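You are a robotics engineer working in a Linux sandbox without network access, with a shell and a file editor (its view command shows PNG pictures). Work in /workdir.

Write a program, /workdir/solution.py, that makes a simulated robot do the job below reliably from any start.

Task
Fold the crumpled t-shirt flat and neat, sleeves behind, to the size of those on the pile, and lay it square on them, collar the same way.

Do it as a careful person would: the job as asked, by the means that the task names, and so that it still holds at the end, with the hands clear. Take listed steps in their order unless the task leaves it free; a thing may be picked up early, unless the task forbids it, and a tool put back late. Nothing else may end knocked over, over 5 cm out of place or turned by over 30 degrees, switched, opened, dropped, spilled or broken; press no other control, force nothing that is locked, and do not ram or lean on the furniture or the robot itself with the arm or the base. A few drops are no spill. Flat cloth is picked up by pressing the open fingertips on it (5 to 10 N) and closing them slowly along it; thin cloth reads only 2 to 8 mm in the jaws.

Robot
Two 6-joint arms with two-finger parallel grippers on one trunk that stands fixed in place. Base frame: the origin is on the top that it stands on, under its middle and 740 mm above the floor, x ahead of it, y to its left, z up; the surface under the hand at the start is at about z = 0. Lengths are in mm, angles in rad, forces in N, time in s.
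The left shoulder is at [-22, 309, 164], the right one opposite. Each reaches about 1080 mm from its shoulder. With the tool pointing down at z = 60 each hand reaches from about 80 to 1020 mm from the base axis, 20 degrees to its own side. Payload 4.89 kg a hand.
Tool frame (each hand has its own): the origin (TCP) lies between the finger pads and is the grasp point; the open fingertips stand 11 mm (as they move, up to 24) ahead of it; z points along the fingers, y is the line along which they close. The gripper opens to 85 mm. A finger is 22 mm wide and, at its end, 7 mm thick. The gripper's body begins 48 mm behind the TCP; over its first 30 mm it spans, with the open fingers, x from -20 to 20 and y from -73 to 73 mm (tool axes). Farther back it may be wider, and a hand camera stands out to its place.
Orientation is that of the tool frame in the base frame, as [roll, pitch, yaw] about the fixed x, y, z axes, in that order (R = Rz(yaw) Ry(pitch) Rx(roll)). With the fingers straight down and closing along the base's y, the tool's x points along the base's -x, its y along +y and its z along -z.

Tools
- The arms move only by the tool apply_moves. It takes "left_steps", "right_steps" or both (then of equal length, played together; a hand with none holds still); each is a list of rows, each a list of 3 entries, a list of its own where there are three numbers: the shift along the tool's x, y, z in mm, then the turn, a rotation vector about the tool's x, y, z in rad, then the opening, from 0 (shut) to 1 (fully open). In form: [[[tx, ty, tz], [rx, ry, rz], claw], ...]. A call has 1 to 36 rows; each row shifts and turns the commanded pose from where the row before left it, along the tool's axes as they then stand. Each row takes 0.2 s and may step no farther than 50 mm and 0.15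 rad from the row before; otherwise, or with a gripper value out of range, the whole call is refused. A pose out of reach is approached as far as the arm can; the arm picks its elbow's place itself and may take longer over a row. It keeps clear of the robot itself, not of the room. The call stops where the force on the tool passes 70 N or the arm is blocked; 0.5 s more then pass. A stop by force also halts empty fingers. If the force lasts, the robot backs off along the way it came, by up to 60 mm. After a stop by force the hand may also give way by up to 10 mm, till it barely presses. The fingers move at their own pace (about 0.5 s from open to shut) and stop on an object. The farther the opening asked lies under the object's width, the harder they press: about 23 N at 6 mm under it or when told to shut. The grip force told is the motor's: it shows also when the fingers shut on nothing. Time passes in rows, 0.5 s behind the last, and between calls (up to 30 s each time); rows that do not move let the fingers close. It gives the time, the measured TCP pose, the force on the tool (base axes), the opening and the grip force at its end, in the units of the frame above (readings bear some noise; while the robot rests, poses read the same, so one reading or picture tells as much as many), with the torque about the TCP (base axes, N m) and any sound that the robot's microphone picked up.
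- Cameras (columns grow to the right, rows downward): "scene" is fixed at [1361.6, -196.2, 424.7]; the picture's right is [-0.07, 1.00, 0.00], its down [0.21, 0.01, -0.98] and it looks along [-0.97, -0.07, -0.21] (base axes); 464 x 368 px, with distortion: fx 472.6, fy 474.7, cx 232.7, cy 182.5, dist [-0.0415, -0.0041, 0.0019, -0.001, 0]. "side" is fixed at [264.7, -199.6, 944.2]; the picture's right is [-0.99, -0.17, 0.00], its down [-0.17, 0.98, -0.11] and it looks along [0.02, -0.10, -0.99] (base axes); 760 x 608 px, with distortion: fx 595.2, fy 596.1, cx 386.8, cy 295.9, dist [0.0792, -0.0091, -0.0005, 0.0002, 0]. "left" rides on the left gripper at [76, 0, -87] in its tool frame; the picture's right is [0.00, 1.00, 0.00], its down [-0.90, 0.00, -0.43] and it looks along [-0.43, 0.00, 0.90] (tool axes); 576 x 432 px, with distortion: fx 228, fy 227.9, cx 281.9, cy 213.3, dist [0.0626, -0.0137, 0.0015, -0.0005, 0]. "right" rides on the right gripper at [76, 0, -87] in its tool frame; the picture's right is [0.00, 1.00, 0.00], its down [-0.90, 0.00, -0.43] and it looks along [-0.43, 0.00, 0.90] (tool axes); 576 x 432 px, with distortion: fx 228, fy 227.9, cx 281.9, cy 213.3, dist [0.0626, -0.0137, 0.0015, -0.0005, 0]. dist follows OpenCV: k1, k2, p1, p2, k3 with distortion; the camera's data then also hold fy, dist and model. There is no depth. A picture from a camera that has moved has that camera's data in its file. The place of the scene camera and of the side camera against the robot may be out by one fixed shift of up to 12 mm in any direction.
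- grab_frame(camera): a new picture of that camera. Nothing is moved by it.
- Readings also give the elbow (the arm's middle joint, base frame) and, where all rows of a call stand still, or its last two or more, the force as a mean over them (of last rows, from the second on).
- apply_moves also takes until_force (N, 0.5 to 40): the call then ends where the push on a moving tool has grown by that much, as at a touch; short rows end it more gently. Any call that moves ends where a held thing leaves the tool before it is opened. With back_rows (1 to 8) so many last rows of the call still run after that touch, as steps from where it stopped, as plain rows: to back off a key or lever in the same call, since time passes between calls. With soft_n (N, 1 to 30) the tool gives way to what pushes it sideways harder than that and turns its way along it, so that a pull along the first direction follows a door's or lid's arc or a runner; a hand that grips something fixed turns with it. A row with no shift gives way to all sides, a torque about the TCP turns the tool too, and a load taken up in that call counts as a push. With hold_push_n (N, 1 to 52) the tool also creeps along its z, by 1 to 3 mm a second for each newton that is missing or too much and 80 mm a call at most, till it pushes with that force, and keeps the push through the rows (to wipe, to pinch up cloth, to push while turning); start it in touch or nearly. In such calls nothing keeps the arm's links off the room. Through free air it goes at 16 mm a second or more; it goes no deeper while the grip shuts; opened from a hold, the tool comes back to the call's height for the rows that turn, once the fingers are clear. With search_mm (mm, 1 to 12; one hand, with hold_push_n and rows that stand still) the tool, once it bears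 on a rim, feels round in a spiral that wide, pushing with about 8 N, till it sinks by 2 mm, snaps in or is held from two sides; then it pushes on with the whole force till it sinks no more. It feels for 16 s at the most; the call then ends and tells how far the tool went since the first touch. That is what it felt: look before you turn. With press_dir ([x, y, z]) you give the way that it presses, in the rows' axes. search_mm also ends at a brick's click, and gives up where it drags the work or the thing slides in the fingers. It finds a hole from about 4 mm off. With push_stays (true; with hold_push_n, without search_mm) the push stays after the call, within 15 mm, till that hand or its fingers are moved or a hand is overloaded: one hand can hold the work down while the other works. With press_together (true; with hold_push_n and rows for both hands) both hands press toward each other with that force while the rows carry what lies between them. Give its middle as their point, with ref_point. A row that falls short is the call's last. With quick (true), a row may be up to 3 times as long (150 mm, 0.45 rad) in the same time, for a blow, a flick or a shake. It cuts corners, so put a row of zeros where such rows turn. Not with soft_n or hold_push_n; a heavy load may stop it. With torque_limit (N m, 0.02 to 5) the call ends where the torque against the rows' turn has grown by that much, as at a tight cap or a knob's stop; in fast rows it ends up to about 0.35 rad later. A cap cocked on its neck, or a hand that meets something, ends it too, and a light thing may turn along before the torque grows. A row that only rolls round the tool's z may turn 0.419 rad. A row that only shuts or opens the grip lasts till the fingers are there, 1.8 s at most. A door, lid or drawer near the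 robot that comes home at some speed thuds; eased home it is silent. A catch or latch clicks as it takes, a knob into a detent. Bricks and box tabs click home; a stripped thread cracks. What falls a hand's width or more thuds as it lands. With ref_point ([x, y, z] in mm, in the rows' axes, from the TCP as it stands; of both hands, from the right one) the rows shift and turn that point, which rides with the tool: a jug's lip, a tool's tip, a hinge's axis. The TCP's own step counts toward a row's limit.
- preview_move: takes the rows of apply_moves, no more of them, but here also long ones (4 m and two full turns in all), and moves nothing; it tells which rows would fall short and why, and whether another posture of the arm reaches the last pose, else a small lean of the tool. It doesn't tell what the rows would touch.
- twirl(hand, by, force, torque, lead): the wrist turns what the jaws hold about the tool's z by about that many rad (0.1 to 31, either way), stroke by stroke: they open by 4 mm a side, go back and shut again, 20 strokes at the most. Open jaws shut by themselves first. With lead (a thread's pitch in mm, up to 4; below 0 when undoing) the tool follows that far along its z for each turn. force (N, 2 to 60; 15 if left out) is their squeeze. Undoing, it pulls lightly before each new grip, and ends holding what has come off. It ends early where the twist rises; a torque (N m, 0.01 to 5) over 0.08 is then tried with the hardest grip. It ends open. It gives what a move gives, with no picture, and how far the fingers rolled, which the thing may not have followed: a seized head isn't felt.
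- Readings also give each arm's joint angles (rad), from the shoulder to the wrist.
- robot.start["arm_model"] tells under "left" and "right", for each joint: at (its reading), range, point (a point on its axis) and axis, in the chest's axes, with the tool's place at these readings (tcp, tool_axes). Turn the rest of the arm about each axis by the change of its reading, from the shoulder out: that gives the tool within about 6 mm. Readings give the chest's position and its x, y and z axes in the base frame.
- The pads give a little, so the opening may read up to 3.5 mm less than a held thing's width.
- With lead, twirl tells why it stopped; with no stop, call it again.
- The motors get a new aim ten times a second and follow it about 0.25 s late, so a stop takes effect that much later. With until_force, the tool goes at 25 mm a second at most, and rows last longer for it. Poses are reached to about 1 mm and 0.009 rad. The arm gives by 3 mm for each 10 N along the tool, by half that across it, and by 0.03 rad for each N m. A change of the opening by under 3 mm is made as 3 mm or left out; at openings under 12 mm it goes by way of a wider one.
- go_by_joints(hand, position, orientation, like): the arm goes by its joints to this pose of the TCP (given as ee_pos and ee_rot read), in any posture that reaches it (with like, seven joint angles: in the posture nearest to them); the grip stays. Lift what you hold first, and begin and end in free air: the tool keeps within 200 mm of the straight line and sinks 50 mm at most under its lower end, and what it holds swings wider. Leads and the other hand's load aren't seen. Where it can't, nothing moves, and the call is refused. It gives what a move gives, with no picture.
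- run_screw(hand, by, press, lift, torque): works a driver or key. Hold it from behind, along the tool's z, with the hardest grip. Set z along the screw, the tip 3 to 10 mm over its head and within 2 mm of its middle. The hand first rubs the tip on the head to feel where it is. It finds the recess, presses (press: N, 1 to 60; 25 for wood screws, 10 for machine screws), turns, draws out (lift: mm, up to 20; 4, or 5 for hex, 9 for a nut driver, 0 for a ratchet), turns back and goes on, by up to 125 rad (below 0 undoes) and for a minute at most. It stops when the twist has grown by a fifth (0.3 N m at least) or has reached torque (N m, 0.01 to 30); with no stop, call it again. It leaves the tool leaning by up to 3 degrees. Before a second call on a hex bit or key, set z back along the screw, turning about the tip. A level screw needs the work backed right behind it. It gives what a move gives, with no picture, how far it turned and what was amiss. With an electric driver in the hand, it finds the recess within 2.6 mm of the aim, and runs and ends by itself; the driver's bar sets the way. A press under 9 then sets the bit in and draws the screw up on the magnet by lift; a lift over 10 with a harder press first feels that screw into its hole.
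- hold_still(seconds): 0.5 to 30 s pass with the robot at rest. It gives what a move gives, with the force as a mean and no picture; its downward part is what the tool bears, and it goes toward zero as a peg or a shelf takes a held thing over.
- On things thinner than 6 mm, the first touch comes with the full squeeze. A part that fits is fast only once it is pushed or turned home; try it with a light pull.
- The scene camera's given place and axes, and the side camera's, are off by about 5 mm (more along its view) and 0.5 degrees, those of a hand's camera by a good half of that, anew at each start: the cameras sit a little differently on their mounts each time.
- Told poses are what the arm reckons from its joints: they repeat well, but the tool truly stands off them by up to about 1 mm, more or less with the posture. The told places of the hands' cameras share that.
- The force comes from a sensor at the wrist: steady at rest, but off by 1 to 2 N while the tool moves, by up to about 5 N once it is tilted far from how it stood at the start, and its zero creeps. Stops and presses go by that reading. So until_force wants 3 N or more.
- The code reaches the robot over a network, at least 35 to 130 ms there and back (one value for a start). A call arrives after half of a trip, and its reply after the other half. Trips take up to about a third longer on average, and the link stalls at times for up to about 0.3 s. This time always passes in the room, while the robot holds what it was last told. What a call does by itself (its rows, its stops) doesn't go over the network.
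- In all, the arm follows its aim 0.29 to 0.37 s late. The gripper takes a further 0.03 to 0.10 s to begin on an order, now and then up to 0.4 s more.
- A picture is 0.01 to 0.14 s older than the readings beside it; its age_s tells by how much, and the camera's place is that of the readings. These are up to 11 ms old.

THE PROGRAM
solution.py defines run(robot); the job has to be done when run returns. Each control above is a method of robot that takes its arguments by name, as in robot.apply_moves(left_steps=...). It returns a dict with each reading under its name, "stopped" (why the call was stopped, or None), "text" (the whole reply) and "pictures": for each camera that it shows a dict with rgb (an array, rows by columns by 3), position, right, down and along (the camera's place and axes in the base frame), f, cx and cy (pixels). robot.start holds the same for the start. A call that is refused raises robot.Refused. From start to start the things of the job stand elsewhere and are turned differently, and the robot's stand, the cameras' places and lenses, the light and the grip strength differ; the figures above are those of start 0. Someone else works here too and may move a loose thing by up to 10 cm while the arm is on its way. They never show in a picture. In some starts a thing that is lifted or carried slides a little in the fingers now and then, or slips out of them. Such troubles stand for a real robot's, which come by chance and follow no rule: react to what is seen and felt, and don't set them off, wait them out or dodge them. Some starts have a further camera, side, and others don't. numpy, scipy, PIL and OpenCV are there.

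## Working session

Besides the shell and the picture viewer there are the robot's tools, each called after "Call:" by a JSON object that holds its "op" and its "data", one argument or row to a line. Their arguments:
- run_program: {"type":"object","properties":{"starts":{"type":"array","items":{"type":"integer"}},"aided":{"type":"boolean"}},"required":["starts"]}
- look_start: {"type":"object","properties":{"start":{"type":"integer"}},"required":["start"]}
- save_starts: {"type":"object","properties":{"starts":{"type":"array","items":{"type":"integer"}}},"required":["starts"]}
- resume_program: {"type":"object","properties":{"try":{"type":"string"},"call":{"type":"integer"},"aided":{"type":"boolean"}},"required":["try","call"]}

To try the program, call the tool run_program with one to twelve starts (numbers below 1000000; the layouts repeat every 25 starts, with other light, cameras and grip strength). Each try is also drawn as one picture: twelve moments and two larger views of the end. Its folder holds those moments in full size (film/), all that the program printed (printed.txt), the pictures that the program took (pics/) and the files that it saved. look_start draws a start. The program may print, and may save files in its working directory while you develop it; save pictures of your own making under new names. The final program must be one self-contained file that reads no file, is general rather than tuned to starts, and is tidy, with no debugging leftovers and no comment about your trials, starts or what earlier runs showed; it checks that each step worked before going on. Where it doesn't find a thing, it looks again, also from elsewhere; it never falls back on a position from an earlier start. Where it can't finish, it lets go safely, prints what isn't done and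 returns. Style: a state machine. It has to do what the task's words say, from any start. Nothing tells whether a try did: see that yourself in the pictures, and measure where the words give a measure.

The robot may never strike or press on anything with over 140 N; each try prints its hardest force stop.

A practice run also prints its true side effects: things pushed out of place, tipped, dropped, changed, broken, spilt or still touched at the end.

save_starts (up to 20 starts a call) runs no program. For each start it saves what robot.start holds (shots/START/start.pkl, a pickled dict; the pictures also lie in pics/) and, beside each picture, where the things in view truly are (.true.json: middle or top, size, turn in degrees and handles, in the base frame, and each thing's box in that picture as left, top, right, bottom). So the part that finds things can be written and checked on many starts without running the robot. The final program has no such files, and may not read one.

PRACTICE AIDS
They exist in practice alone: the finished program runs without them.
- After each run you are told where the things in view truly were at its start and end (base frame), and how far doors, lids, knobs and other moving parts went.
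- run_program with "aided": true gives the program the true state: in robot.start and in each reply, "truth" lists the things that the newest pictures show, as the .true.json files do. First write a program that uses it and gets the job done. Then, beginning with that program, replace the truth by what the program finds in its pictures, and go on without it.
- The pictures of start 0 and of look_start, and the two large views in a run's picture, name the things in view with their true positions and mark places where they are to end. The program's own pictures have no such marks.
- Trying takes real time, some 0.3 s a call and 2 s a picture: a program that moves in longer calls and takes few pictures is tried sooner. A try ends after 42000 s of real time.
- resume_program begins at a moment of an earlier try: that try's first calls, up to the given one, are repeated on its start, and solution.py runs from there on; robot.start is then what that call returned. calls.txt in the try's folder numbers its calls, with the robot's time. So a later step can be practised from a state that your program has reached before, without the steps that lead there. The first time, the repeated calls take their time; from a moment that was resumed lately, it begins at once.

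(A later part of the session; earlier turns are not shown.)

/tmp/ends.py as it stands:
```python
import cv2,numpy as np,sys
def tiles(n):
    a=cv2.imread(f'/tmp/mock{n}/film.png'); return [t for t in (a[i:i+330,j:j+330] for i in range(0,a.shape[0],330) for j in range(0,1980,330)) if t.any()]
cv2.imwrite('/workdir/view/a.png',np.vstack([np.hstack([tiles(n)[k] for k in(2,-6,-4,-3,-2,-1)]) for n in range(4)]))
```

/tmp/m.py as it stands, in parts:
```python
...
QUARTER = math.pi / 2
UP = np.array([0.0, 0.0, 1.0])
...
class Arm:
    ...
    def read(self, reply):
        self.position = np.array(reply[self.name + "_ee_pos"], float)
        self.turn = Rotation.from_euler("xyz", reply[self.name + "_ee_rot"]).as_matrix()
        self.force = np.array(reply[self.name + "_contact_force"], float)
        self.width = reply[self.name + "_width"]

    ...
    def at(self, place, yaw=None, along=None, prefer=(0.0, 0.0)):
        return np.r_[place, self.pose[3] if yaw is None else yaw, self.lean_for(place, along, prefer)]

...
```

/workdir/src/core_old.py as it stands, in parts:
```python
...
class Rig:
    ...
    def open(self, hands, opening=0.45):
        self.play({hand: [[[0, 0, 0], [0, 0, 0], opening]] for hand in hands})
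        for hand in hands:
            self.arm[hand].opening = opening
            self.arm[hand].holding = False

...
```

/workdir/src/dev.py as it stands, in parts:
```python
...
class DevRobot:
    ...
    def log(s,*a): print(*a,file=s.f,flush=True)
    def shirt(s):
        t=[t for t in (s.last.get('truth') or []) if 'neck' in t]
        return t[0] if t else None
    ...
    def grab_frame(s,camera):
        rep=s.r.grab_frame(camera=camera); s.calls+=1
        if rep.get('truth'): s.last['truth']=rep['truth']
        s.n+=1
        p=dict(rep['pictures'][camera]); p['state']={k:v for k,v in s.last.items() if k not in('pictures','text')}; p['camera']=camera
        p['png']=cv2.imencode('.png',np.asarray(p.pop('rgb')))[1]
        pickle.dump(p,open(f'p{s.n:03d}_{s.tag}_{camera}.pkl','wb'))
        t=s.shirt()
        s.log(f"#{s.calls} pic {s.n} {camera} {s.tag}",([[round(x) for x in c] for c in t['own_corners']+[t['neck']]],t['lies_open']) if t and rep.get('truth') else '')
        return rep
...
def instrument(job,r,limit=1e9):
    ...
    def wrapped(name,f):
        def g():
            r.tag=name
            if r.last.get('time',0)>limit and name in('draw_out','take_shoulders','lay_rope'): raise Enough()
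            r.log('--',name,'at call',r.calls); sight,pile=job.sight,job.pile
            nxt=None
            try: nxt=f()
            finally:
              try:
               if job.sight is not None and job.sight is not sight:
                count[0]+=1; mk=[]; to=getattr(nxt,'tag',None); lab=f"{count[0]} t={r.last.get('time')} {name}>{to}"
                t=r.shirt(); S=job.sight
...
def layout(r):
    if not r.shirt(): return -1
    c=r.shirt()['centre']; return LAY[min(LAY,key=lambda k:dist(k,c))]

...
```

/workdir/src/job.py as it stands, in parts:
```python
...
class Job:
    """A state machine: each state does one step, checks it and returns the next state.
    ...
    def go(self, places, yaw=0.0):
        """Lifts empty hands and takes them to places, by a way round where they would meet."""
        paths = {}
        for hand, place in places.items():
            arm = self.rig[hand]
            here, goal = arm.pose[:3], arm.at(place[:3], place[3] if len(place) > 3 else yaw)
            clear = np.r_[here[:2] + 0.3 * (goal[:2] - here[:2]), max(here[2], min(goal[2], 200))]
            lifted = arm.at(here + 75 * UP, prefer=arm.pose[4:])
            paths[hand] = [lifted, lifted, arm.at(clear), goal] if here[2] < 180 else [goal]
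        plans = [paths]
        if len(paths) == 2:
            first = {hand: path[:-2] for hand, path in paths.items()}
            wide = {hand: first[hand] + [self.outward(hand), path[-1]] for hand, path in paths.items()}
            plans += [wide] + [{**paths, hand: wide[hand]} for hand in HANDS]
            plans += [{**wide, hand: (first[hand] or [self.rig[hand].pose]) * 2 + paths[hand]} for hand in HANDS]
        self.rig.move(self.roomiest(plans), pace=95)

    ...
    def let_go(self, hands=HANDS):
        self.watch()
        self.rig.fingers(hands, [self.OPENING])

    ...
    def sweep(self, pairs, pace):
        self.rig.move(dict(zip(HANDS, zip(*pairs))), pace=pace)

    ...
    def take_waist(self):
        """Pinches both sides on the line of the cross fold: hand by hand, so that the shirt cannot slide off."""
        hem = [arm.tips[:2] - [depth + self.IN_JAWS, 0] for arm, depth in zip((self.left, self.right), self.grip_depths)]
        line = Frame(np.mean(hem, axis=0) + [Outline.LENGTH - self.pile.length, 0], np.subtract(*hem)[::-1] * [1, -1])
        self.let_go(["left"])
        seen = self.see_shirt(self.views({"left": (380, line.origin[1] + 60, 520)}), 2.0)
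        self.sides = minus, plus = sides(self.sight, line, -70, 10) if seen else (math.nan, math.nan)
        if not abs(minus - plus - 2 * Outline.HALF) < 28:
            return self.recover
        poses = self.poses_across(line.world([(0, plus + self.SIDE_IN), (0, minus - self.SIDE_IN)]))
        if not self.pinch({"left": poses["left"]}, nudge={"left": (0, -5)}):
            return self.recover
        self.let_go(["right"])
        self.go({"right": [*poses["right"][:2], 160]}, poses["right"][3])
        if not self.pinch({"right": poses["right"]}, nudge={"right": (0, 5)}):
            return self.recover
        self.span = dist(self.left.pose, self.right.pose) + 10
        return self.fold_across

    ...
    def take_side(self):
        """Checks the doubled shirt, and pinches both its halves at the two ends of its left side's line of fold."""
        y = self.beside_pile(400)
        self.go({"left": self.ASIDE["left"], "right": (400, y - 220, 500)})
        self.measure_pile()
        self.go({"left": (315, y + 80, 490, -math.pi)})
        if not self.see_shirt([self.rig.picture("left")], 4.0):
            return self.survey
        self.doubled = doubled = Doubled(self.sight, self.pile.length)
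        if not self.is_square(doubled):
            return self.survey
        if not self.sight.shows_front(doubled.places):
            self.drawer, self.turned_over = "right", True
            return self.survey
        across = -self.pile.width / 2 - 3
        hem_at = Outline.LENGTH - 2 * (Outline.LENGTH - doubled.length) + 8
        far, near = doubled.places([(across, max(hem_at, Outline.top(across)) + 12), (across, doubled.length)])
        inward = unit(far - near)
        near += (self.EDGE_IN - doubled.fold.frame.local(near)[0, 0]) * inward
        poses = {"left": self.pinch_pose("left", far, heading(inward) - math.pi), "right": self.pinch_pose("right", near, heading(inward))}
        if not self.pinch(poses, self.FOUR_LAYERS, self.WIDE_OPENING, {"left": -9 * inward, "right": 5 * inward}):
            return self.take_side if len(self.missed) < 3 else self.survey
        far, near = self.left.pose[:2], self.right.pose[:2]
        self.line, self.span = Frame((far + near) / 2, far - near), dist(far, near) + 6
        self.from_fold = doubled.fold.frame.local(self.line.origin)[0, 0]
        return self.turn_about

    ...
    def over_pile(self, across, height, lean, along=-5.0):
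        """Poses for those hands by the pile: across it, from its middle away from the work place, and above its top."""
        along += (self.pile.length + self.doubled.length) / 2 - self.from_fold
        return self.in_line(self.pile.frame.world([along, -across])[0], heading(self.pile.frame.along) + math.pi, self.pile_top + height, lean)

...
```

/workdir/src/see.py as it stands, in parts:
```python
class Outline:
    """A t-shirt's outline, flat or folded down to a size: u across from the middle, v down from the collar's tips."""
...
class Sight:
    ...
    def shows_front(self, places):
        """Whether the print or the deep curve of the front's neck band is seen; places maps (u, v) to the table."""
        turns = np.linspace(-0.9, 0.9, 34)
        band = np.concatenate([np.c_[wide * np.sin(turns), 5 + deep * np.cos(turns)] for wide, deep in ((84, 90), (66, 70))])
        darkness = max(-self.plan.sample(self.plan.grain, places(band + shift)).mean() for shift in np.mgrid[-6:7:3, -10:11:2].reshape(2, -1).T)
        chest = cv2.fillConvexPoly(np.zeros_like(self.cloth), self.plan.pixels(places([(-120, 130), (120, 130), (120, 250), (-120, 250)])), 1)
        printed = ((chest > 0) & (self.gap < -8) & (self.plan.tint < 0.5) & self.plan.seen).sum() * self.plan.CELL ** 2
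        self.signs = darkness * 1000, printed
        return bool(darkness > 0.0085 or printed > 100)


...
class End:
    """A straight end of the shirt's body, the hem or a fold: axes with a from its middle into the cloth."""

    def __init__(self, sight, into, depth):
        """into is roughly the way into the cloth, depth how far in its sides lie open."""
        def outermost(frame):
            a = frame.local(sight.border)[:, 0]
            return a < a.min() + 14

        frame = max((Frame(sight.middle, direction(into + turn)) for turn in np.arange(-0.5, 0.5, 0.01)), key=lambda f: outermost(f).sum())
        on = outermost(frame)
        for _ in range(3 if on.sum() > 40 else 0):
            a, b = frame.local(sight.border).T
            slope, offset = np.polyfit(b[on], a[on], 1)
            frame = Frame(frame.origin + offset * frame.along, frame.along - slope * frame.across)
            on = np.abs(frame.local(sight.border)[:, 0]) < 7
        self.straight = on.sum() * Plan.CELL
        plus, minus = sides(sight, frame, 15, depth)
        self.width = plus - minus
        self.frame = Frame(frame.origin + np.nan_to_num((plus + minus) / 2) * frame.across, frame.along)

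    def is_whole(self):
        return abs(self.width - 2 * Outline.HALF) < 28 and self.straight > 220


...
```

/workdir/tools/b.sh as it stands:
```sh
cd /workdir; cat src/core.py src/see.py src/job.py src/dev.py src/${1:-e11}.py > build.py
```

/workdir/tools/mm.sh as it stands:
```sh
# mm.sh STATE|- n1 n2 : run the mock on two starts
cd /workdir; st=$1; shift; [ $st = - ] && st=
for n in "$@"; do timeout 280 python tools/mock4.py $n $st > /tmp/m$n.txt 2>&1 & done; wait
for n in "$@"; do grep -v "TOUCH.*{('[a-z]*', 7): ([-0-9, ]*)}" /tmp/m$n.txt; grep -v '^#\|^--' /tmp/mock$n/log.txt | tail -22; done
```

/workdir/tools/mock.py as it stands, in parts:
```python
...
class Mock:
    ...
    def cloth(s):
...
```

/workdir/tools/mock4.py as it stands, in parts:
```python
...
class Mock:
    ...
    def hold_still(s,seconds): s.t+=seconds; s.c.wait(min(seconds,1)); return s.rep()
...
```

```bash
cd /workdir; python - <<'E'
s=open('src/see.py').read()
s=s.replace("darkness > 0.0085","darkness > 0.0115")
s=s.replace("abs(self.width - 2 * Outline.HALF) < 28 and self.straight > 220","abs(self.width - 2 * Outline.HALF) < self.SLACK and self.straight > 220")
s=s.replace('''axes with a from its middle into the cloth."""
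''','''axes with a from its middle into the cloth."""
    SLACK = 40.0
''')
open('src/see.py','w').write(s)
s=open('src/job.py').read()
s=s.replace("""            lifted = arm.at(here + 75 * UP, prefer=arm.pose[4:])
            paths[hand] = [lifted, lifted, arm.at(clear), goal]""","""            back = here - 36 * arm.turn[:, 2]
            paths[hand] = [np.r_[back, arm.pose[3:]], arm.at(back + 45 * UP, prefer=arm.pose[4:]), arm.at(clear), goal]""")
s=s.replace("if not abs(minus - plus - 2 * Outline.HALF) < 28:","if not abs(minus - plus - 2 * Outline.HALF) < End.SLACK:")
open('src/job.py','w').write(s)
E
cat > src/e11.py <<'E'

def run(robot):
    r=DevRobot(robot); r.log(time.ctime()); r.limit=215
    job=Job(r); k=layout(r); End.SLACK=60.
    r.log('layout',k)
    def shots(*cams):
        for c in cams:
            if c in r.start['pictures']: r.grab_frame(camera=c)
    def watch():
        if r.tag in('fold_across','turn_about'): shots('right','left','scene')
    job.watch=watch
    hang=job.hang
    def hung(y,z): hang(y,z); shots('scene')
    job.hang=hung
    job.is_square=lambda d: d.fold.straight>150 and d.misfit<14 and abs(d.length-job.pile.length)<60
    N=job.TO_AND_FRO
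    V=[N[:4]+((236,257,0.7),(221,217,0.7),(115,200,0.6))+N[7:],
       N[:6]+((96,215,0.6),(-4,165,0.5),(-79,95,0.5),(-122,24,0.5)),
       N[:2]+((-94,270,0.1),(86,205,0.5),(245,190,0.7),(200,215,0.7),(96,205,0.6))+N[7:]]
    def stack():
        paths=[N,V[k%3],N] if r.last['time']<150 else [N]
        for t,path in enumerate(paths):
            if t: job.sweep([job.over_pile(*s) for s in((-80,130,0.4),(0,330,0.3),(-120,545,0),path[0])],[40,55,60,60])
            cuts=(1,4,5,7,9,len(path)) if t==0 else (1,len(path))
            for a,b in zip(cuts,cuts[1:]):
                job.sweep([job.over_pile(*s) for s in path[a:b]],[20 if j==len(path)-1 else job.PACE for j in range(a,b)])
                if b<len(path): shots('scene')
            shots('left','right','scene','side'); r.log('HELD',t,r.shirt())
        job.let_go()
        return job.inspect
    job.stack=stack
    def inspect():
        x,y=job.pile.middle
        job.go({"left": [x+20,y-20,530], "right": [470,-150,330,-QUARTER*2]})
        r.hold_still(seconds=0.5)
        shots('left','right','scene','side')
        r.log('FINAL',r.shirt())
    job.inspect=inspect
    instrument(job,r,limit=72)
    try: job.run()
    except (Enough,GiveUp) as e: r.log('END',repr(e))
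    except Exception:
        import traceback; r.log(traceback.format_exc()); print('crash')
    r.log(time.ctime())
E
sed -i "s/name in('draw_out','take_shoulders','lay_rope')/name in('draw_out',)/" src/dev.py
sh tools/b.sh; export CLEAN=1; sh tools/mm.sh take_hem 0 1 | grep -v '^>'|cut -c1-330;  sh tools/mm.sh take_hem 2 3 | grep -v '^>'|cut -c1-330; python /tmp/ends.py
```

```text
  TOUCH 66 take_hem {('right', 0): (-68, 0)}
  pinch 70 take_hem left [429.  45.] [[-215.0, 639.0]]
  pinch 70 take_hem right [ 429. -385.] [[215.0, 639.0]]
  TOUCH 70 take_hem {('right', 0): (-68, 0)}
  TOUCH 72 lay_by_hem {('right', 0): (-75, 3)}
  pinch 88 take_waist left [416.  87.] [[-215.0, 373.0]]
  pinch 96 take_waist right [ 416. -341.] [[215.0, 373.0]]
  pinch 119 take_side left [ 459. -100.] [[-150.0, 85.0], [-172.0, 660.0], [-139.0, 660.0]]
  pinch 119 take_side right [ 199. -101.] [[-150.0, 341.0], [-129.0, 405.0], [-161.0, 405.0]]
  ARMS 131 stack (25, 3, [249.0, 479.0, 310.0], [503.0, 473.0, 308.0], (25, 7, 7), [[-0.0, -0.6, 0.72], [3.14, -0.0, 1.04]])
  ARMS 133 stack (27, 0, [249.0, 471.0, 291.0], [503.0, 466.0, 289.0], (27, 7, 7), [[-0.0, -0.58, 0.72], [3.14, 0.0, 1.01]])
  ARMS 148 stack (2, 21, [249.0, 490.0, 312.0], [497.0, 483.0, 306.0], (2, 7, 7), [[-0.0, -0.61, 0.69], [3.14, 0.3, 1.12]])
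  ARMS 162 stack (25, 20, [249.0, 479.0, 310.0], [503.0, 473.0, 308.0], (25, 7, 7), [[-0.0, -0.6, 0.72], [3.14, -0.0, 1.04]])
  REACH 171 inspect right 2 ([471.0, -141.0, 325.0], 45, 497, [0.32, -0.03, 1.66, 1.63, 1.57, 3.05]) ([470.0, -150.0, 330.0], 118, 491, [0.31, -0.05, 1.66, 1.61, 1.57, 3.05])
start 0 sim time 171 real 121
Tue Dec 29 20:25:14 2026
layout 0
   1 t=69.6 take_hem>lay_by_hem w 468 st 480 at [ 450. -170.] 0.0
   2 t=96.2 take_waist>fold_across sides [ 240. -226.] depths [21. 21.]
   fold [ 178. -244.] 0.1
   3 t=119.0 take_side>turn_about w 471 st 494 l 358 sk 0.004 as 1 mis 0.6 sg [  12. 2072.]
   pile [[347. 294.]] -0.0 277 363 top 38.0 edge 550.0
HELD 0 {'centre': [309.0, -197.0, 16.0], 'lies_open': 0, 'own_corners': [[245.0, 232.0, 42.0], [287.0, 322.0, 43.0], [381.0, 231.0, 40.0], [345.0, 347.0, 48.0]], 'neck': [190.0, 302.0, 40.0], 'box': [[169.0, 151.0, 20.0], [555.0, 437.0, 101.0]]}
HELD 1 {'centre': [309.0, -197.0, 16.0], 'lies_open': 0, 'own_corners': [[247.0, 233.0, 43.0], [287.0, 350.0, 43.0], [391.0, 260.0, 40.0], [345.0, 346.0, 44.0]], 'neck': [192.0, 303.0, 40.0], 'box': [[170.0, 152.0, 22.0], [547.0, 451.0, 90.0]]}
HELD 2 {'centre': [309.0, -197.0, 16.0], 'lies_open': 0, 'own_corners': [[243.0, 232.0, 42.0], [290.0, 306.0, 44.0], [380.0, 217.0, 40.0], [347.0, 346.0, 48.0]], 'neck': [192.0, 304.0, 40.0], 'box': [[171.0, 151.0, 33.0], [553.0, 430.0, 86.0]]}
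FINAL {'centre': [309.0, -197.0, 16.0], 'lies_open': 0, 'own_corners': [[247.0, 235.0, 40.0], [291.0, 306.0, 43.0], [380.0, 217.0, 40.0], [348.0, 346.0, 48.0]], 'neck': [190.0, 312.0, 40.0], 'box': [[169.0, 145.0, 31.0], [554.0, 434.0, 84.0]]}
Tue Dec 29 20:27:15 2026
  TOUCH 65 take_hem {('right', 0): (-68, 0)}
  pinch 69 take_hem left [429.  45.] [[-215.0, 639.0]]
  pinch 69 take_hem right [ 429. -385.] [[215.0, 639.0]]
  TOUCH 69 take_hem {('right', 0): (-68, 0)}
  TOUCH 72 lay_by_hem {('right', 0): (-75, 3)}
  pinch 87 take_waist left [416.  89.] [[-215.0, 373.0]]
  pinch 96 take_waist right [ 416. -341.] [[215.0, 373.0]]
  pinch 118 take_side left [455. -95.] [[-172.0, 85.0], [-139.0, 75.0], [-150.0, 660.0]]
  pinch 118 take_side right [ 194. -103.] [[-150.0, 341.0], [-154.0, 396.0]]
  ARMS 130 stack (29, 3, [249.0, 480.0, 311.0], [502.0, 473.0, 308.0], (29, 7, 7), [[0.0, -0.6, 0.68], [-3.14, -0.0, 1.04]])
  ARMS 132 stack (28, 0, [248.0, 472.0, 291.0], [502.0, 466.0, 289.0], (28, 7, 7), [[0.0, -0.58, 0.7], [-3.14, -0.0, 1.01]])
  BACK 140 stack (-242, 'left', [239.0, 245.0, 292.0])
  ARMS 148 stack (28, 21, [248.0, 472.0, 291.0], [502.0, 466.0, 289.0], (28, 7, 7), [[0.0, -0.58, 0.7], [-3.14, -0.0, 1.01]])
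  BACK 153 stack (-242, 'left', [239.0, 245.0, 292.0])
  ARMS 161 stack (28, 21, [248.0, 472.0, 291.0], [502.0, 466.0, 289.0], (28, 7, 7), [[0.0, -0.58, 0.7], [-3.14, -0.0, 1.01]])
  REACH 170 inspect right 2 ([471.0, -141.0, 325.0], 45, 497, [0.32, -0.03, 1.66, 1.63, 1.57, 3.05]) ([470.0, -150.0, 330.0], 118, 491, [0.31, -0.05, 1.66, 1.61, 1.57, 3.05])
start 1 sim time 170 real 121
Tue Dec 29 20:25:14 2026
layout 1
   1 t=69.0 take_hem>lay_by_hem w 468 st 480 at [ 450. -170.] -0.0
   2 t=95.6 take_waist>fold_across sides [ 240. -228.] depths [21. 21.]
   fold [ 176. -244.] 1.0
   3 t=118.4 take_side>turn_about w 470 st 494 l 357 sk 0.011 as -1 mis 0.5 sg [  12. 2096.]
   pile [[347. 294.]] 0.0 277 363 top 38.0 edge 550.0
HELD 0 {'centre': [304.0, -154.0, 16.0], 'lies_open': 0, 'own_corners': [[245.0, 236.0, 53.0], [276.0, 315.0, 44.0], [367.0, 220.0, 40.0], [338.0, 315.0, 50.0]], 'neck': [191.0, 301.0, 40.0], 'box': [[173.0, 153.0, 27.0], [550.0, 432.0, 89.0]]}
HELD 1 {'centre': [304.0, -154.0, 16.0], 'lies_open': 0, 'own_corners': [[242.0, 216.0, 44.0], [284.0, 299.0, 43.0], [380.0, 216.0, 40.0], [339.0, 333.0, 48.0]], 'neck': [191.0, 294.0, 40.0], 'box': [[173.0, 145.0, 22.0], [553.0, 423.0, 92.0]]}
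HELD 2 {'centre': [304.0, -154.0, 16.0], 'lies_open': 0, 'own_corners': [[244.0, 235.0, 55.0], [284.0, 303.0, 43.0], [382.0, 214.0, 39.0], [341.0, 353.0, 48.0]], 'neck': [194.0, 302.0, 40.0], 'box': [[175.0, 154.0, 20.0], [553.0, 430.0, 91.0]]}
FINAL {'centre': [304.0, -154.0, 16.0], 'lies_open': 0, 'own_corners': [[246.0, 241.0, 46.0], [284.0, 303.0, 42.0], [382.0, 214.0, 39.0], [341.0, 353.0, 48.0]], 'neck': [191.0, 307.0, 40.0], 'box': [[170.0, 152.0, 20.0], [553.0, 429.0, 91.0]]}
Tue Dec 29 20:27:15 2026
  TOUCH 67 take_hem {('right', 0): (-68, 9)}
  pinch 70 take_hem left [429.  45.] [[-215.0, 639.0]]
  pinch 70 take_hem right [ 429. -385.] [[215.0, 639.0]]
  TOUCH 70 take_hem {('right', 0): (-68, 8)}
  TOUCH 73 lay_by_hem {('right', 0): (-75, 3)}
  pinch 89 take_waist left [416.  87.] [[-215.0, 351.0], [-215.0, 383.0]]
  pinch 97 take_waist right [ 416. -341.] [[215.0, 373.0]]
  pinch 120 take_side left [442. -95.] [[-129.0, 85.0], [-161.0, 85.0], [-161.0, 639.0], [-129.0, 639.0]]
  pinch 120 take_side right [ 183. -100.] [[-150.0, 341.0], [-150.0, 383.0]]
  ARMS 132 stack (28, 3, [252.0, 480.0, 311.0], [503.0, 473.0, 308.0], (28, 7, 7), [[0.0, -0.6, 0.68], [-3.14, -0.0, 1.04]])
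  ARMS 133 stack (29, 0, [251.0, 472.0, 291.0], [503.0, 466.0, 289.0], (29, 7, 7), [[0.0, -0.58, 0.68], [-3.14, -0.0, 1.01]])
  BACK 141 stack (-239, 'left', [242.0, 245.0, 292.0])
  ARMS 149 stack (5, 23, [251.0, 512.0, 251.0], [498.0, 505.0, 245.0], (5, 7, 6), [[0.0, -0.56, 0.69], [-3.14, 0.27, 1.08]])
  BACK 155 stack (-239, 'left', [242.0, 245.0, 292.0])
  ARMS 163 stack (28, 20, [252.0, 480.0, 311.0], [503.0, 473.0, 308.0], (28, 7, 7), [[0.0, -0.6, 0.68], [-3.14, -0.0, 1.04]])
  REACH 172 inspect right 2 ([471.0, -141.0, 325.0], 45, 497, [0.32, -0.03, 1.66, 1.63, 1.57, 3.05]) ([470.0, -150.0, 330.0], 118, 491, [0.31, -0.05, 1.66, 1.61, 1.57, 3.05])
start 2 sim time 172 real 126
Tue Dec 29 20:27:16 2026
layout 2
   1 t=70.4 take_hem>lay_by_hem w 468 st 480 at [ 450. -170.] 0.0
   2 t=97.0 take_waist>fold_across sides [ 240. -226.] depths [21. 21.]
   fold [ 165. -246.] 1.1
   3 t=119.8 take_side>turn_about w 474 st 490 l 360 sk 0.000 as 4 mis 0.6 sg [  12. 1912.]
   pile [[347. 294.]] 0.0 277 363 top 38.0 edge 550.0
HELD 0 {'centre': [289.0, -202.0, 16.0], 'lies_open': 0, 'own_corners': [[226.0, 230.0, 41.0], [244.0, 305.0, 40.0], [330.0, 213.0, 40.0], [342.0, 351.0, 55.0]], 'neck': [180.0, 296.0, 40.0], 'box': [[163.0, 153.0, 38.0], [524.0, 434.0, 89.0]]}
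HELD 1 {'centre': [289.0, -202.0, 16.0], 'lies_open': 0, 'own_corners': [[225.0, 230.0, 43.0], [246.0, 292.0, 40.0], [337.0, 199.0, 40.0], [342.0, 351.0, 54.0]], 'neck': [180.0, 296.0, 40.0], 'box': [[163.0, 153.0, 35.0], [524.0, 424.0, 93.0]]}
HELD 2 {'centre': [289.0, -202.0, 16.0], 'lies_open': 0, 'own_corners': [[225.0, 230.0, 41.0], [252.0, 296.0, 40.0], [347.0, 206.0, 40.0], [344.0, 353.0, 53.0]], 'neck': [182.0, 298.0, 40.0], 'box': [[164.0, 153.0, 39.0], [525.0, 424.0, 89.0]]}
FINAL {'centre': [289.0, -202.0, 16.0], 'lies_open': 0, 'own_corners': [[224.0, 228.0, 43.0], [252.0, 297.0, 40.0], [347.0, 206.0, 40.0], [344.0, 353.0, 53.0]], 'neck': [182.0, 300.0, 40.0], 'box': [[163.0, 149.0, 39.0], [525.0, 424.0, 82.0]]}
Tue Dec 29 20:29:22 2026
  TOUCH 65 take_hem {('right', 0): (-68, 9)}
  pinch 69 take_hem left [429.  45.] [[-215.0, 639.0]]
  pinch 69 take_hem right [ 429. -385.] [[215.0, 639.0]]
  TOUCH 69 take_hem {('right', 0): (-68, 8)}
  TOUCH 72 lay_by_hem {('right', 0): (-72, 2)}
  pinch 87 take_waist left [416.  87.] [[-215.0, 362.0]]
  pinch 96 take_waist right [ 416. -341.] [[215.0, 373.0]]
  pinch 118 take_side left [438. -90.] [[-161.0, 85.0], [-129.0, 85.0], [-150.0, 639.0]]
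  pinch 118 take_side right [180. -99.] [[-150.0, 341.0], [-150.0, 383.0]]
  ARMS 129 stack (34, 10, [246.0, 197.0, 365.0], [504.0, 197.0, 366.0], (34, 7, 6), [[0.0, -0.24, 0.12], [-3.14, -0.0, 0.14]])
  ARMS 130 stack (27, 3, [253.0, 480.0, 311.0], [504.0, 473.0, 308.0], (27, 7, 7), [[0.0, -0.6, 0.68], [-3.14, -0.0, 1.04]])
  ARMS 132 stack (28, 0, [253.0, 472.0, 291.0], [504.0, 466.0, 289.0], (28, 7, 7), [[0.0, -0.58, 0.68], [-3.14, -0.0, 1.01]])
  BACK 140 stack (-239, 'left', [243.0, 245.0, 292.0])
  ARMS 148 stack (12, 20, [252.0, 466.0, 314.0], [499.0, 459.0, 309.0], (12, 7, 6), [[0.0, -0.55, 0.61], [-3.14, 0.27, 1.03]])
  BACK 154 stack (-239, 'left', [243.0, 245.0, 292.0])
  ARMS 162 stack (27, 20, [253.0, 480.0, 311.0], [504.0, 473.0, 308.0], (27, 7, 7), [[0.0, -0.6, 0.68], [-3.14, -0.0, 1.04]])
  REACH 170 inspect right 2 ([471.0, -141.0, 325.0], 45, 497, [0.32, -0.03, 1.66, 1.63, 1.57, 3.05]) ([470.0, -150.0, 330.0], 118, 491, [0.31, -0.05, 1.66, 1.61, 1.57, 3.05])
start 3 sim time 171 real 130
Tue Dec 29 20:27:16 2026
layout 3
   1 t=69.0 take_hem>lay_by_hem w 468 st 480 at [ 450. -170.] 0.0
   2 t=95.6 take_waist>fold_across sides [ 240. -226.] depths [21. 21.]
   fold [ 164. -243.] 2.0
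   3 t=118.4 take_side>turn_about w 471 st 480 l 361 sk 0.000 as 2 mis 0.5 sg [  12. 1972.]
   pile [[347. 294.]] 0.0 277 363 top 38.0 edge 550.0
HELD 0 {'centre': [281.0, -151.0, 16.0], 'lies_open': 0, 'own_corners': [[226.0, 232.0, 40.0], [250.0, 315.0, 40.0], [350.0, 221.0, 40.0], [339.0, 347.0, 49.0]], 'neck': [180.0, 300.0, 40.0], 'box': [[161.0, 152.0, 38.0], [526.0, 436.0, 95.0]]}
HELD 1 {'centre': [281.0, -151.0, 16.0], 'lies_open': 0, 'own_corners': [[226.0, 232.0, 40.0], [261.0, 333.0, 40.0], [350.0, 250.0, 40.0], [340.0, 348.0, 47.0]], 'neck': [178.0, 297.0, 40.0], 'box': [[161.0, 153.0, 31.0], [524.0, 446.0, 92.0]]}
HELD 2 {'centre': [281.0, -151.0, 16.0], 'lies_open': 0, 'own_corners': [[226.0, 232.0, 40.0], [264.0, 293.0, 40.0], [346.0, 210.0, 40.0], [339.0, 348.0, 48.0]], 'neck': [179.0, 297.0, 40.0], 'box': [[161.0, 151.0, 35.0], [524.0, 427.0, 96.0]]}
FINAL {'centre': [281.0, -151.0, 16.0], 'lies_open': 0, 'own_corners': [[225.0, 234.0, 40.0], [264.0, 294.0, 40.0], [346.0, 210.0, 40.0], [340.0, 348.0, 48.0]], 'neck': [180.0, 296.0, 40.0], 'box': [[163.0, 147.0, 35.0], [522.0, 427.0, 97.0]]}
Tue Dec 29 20:29:25 2026
```

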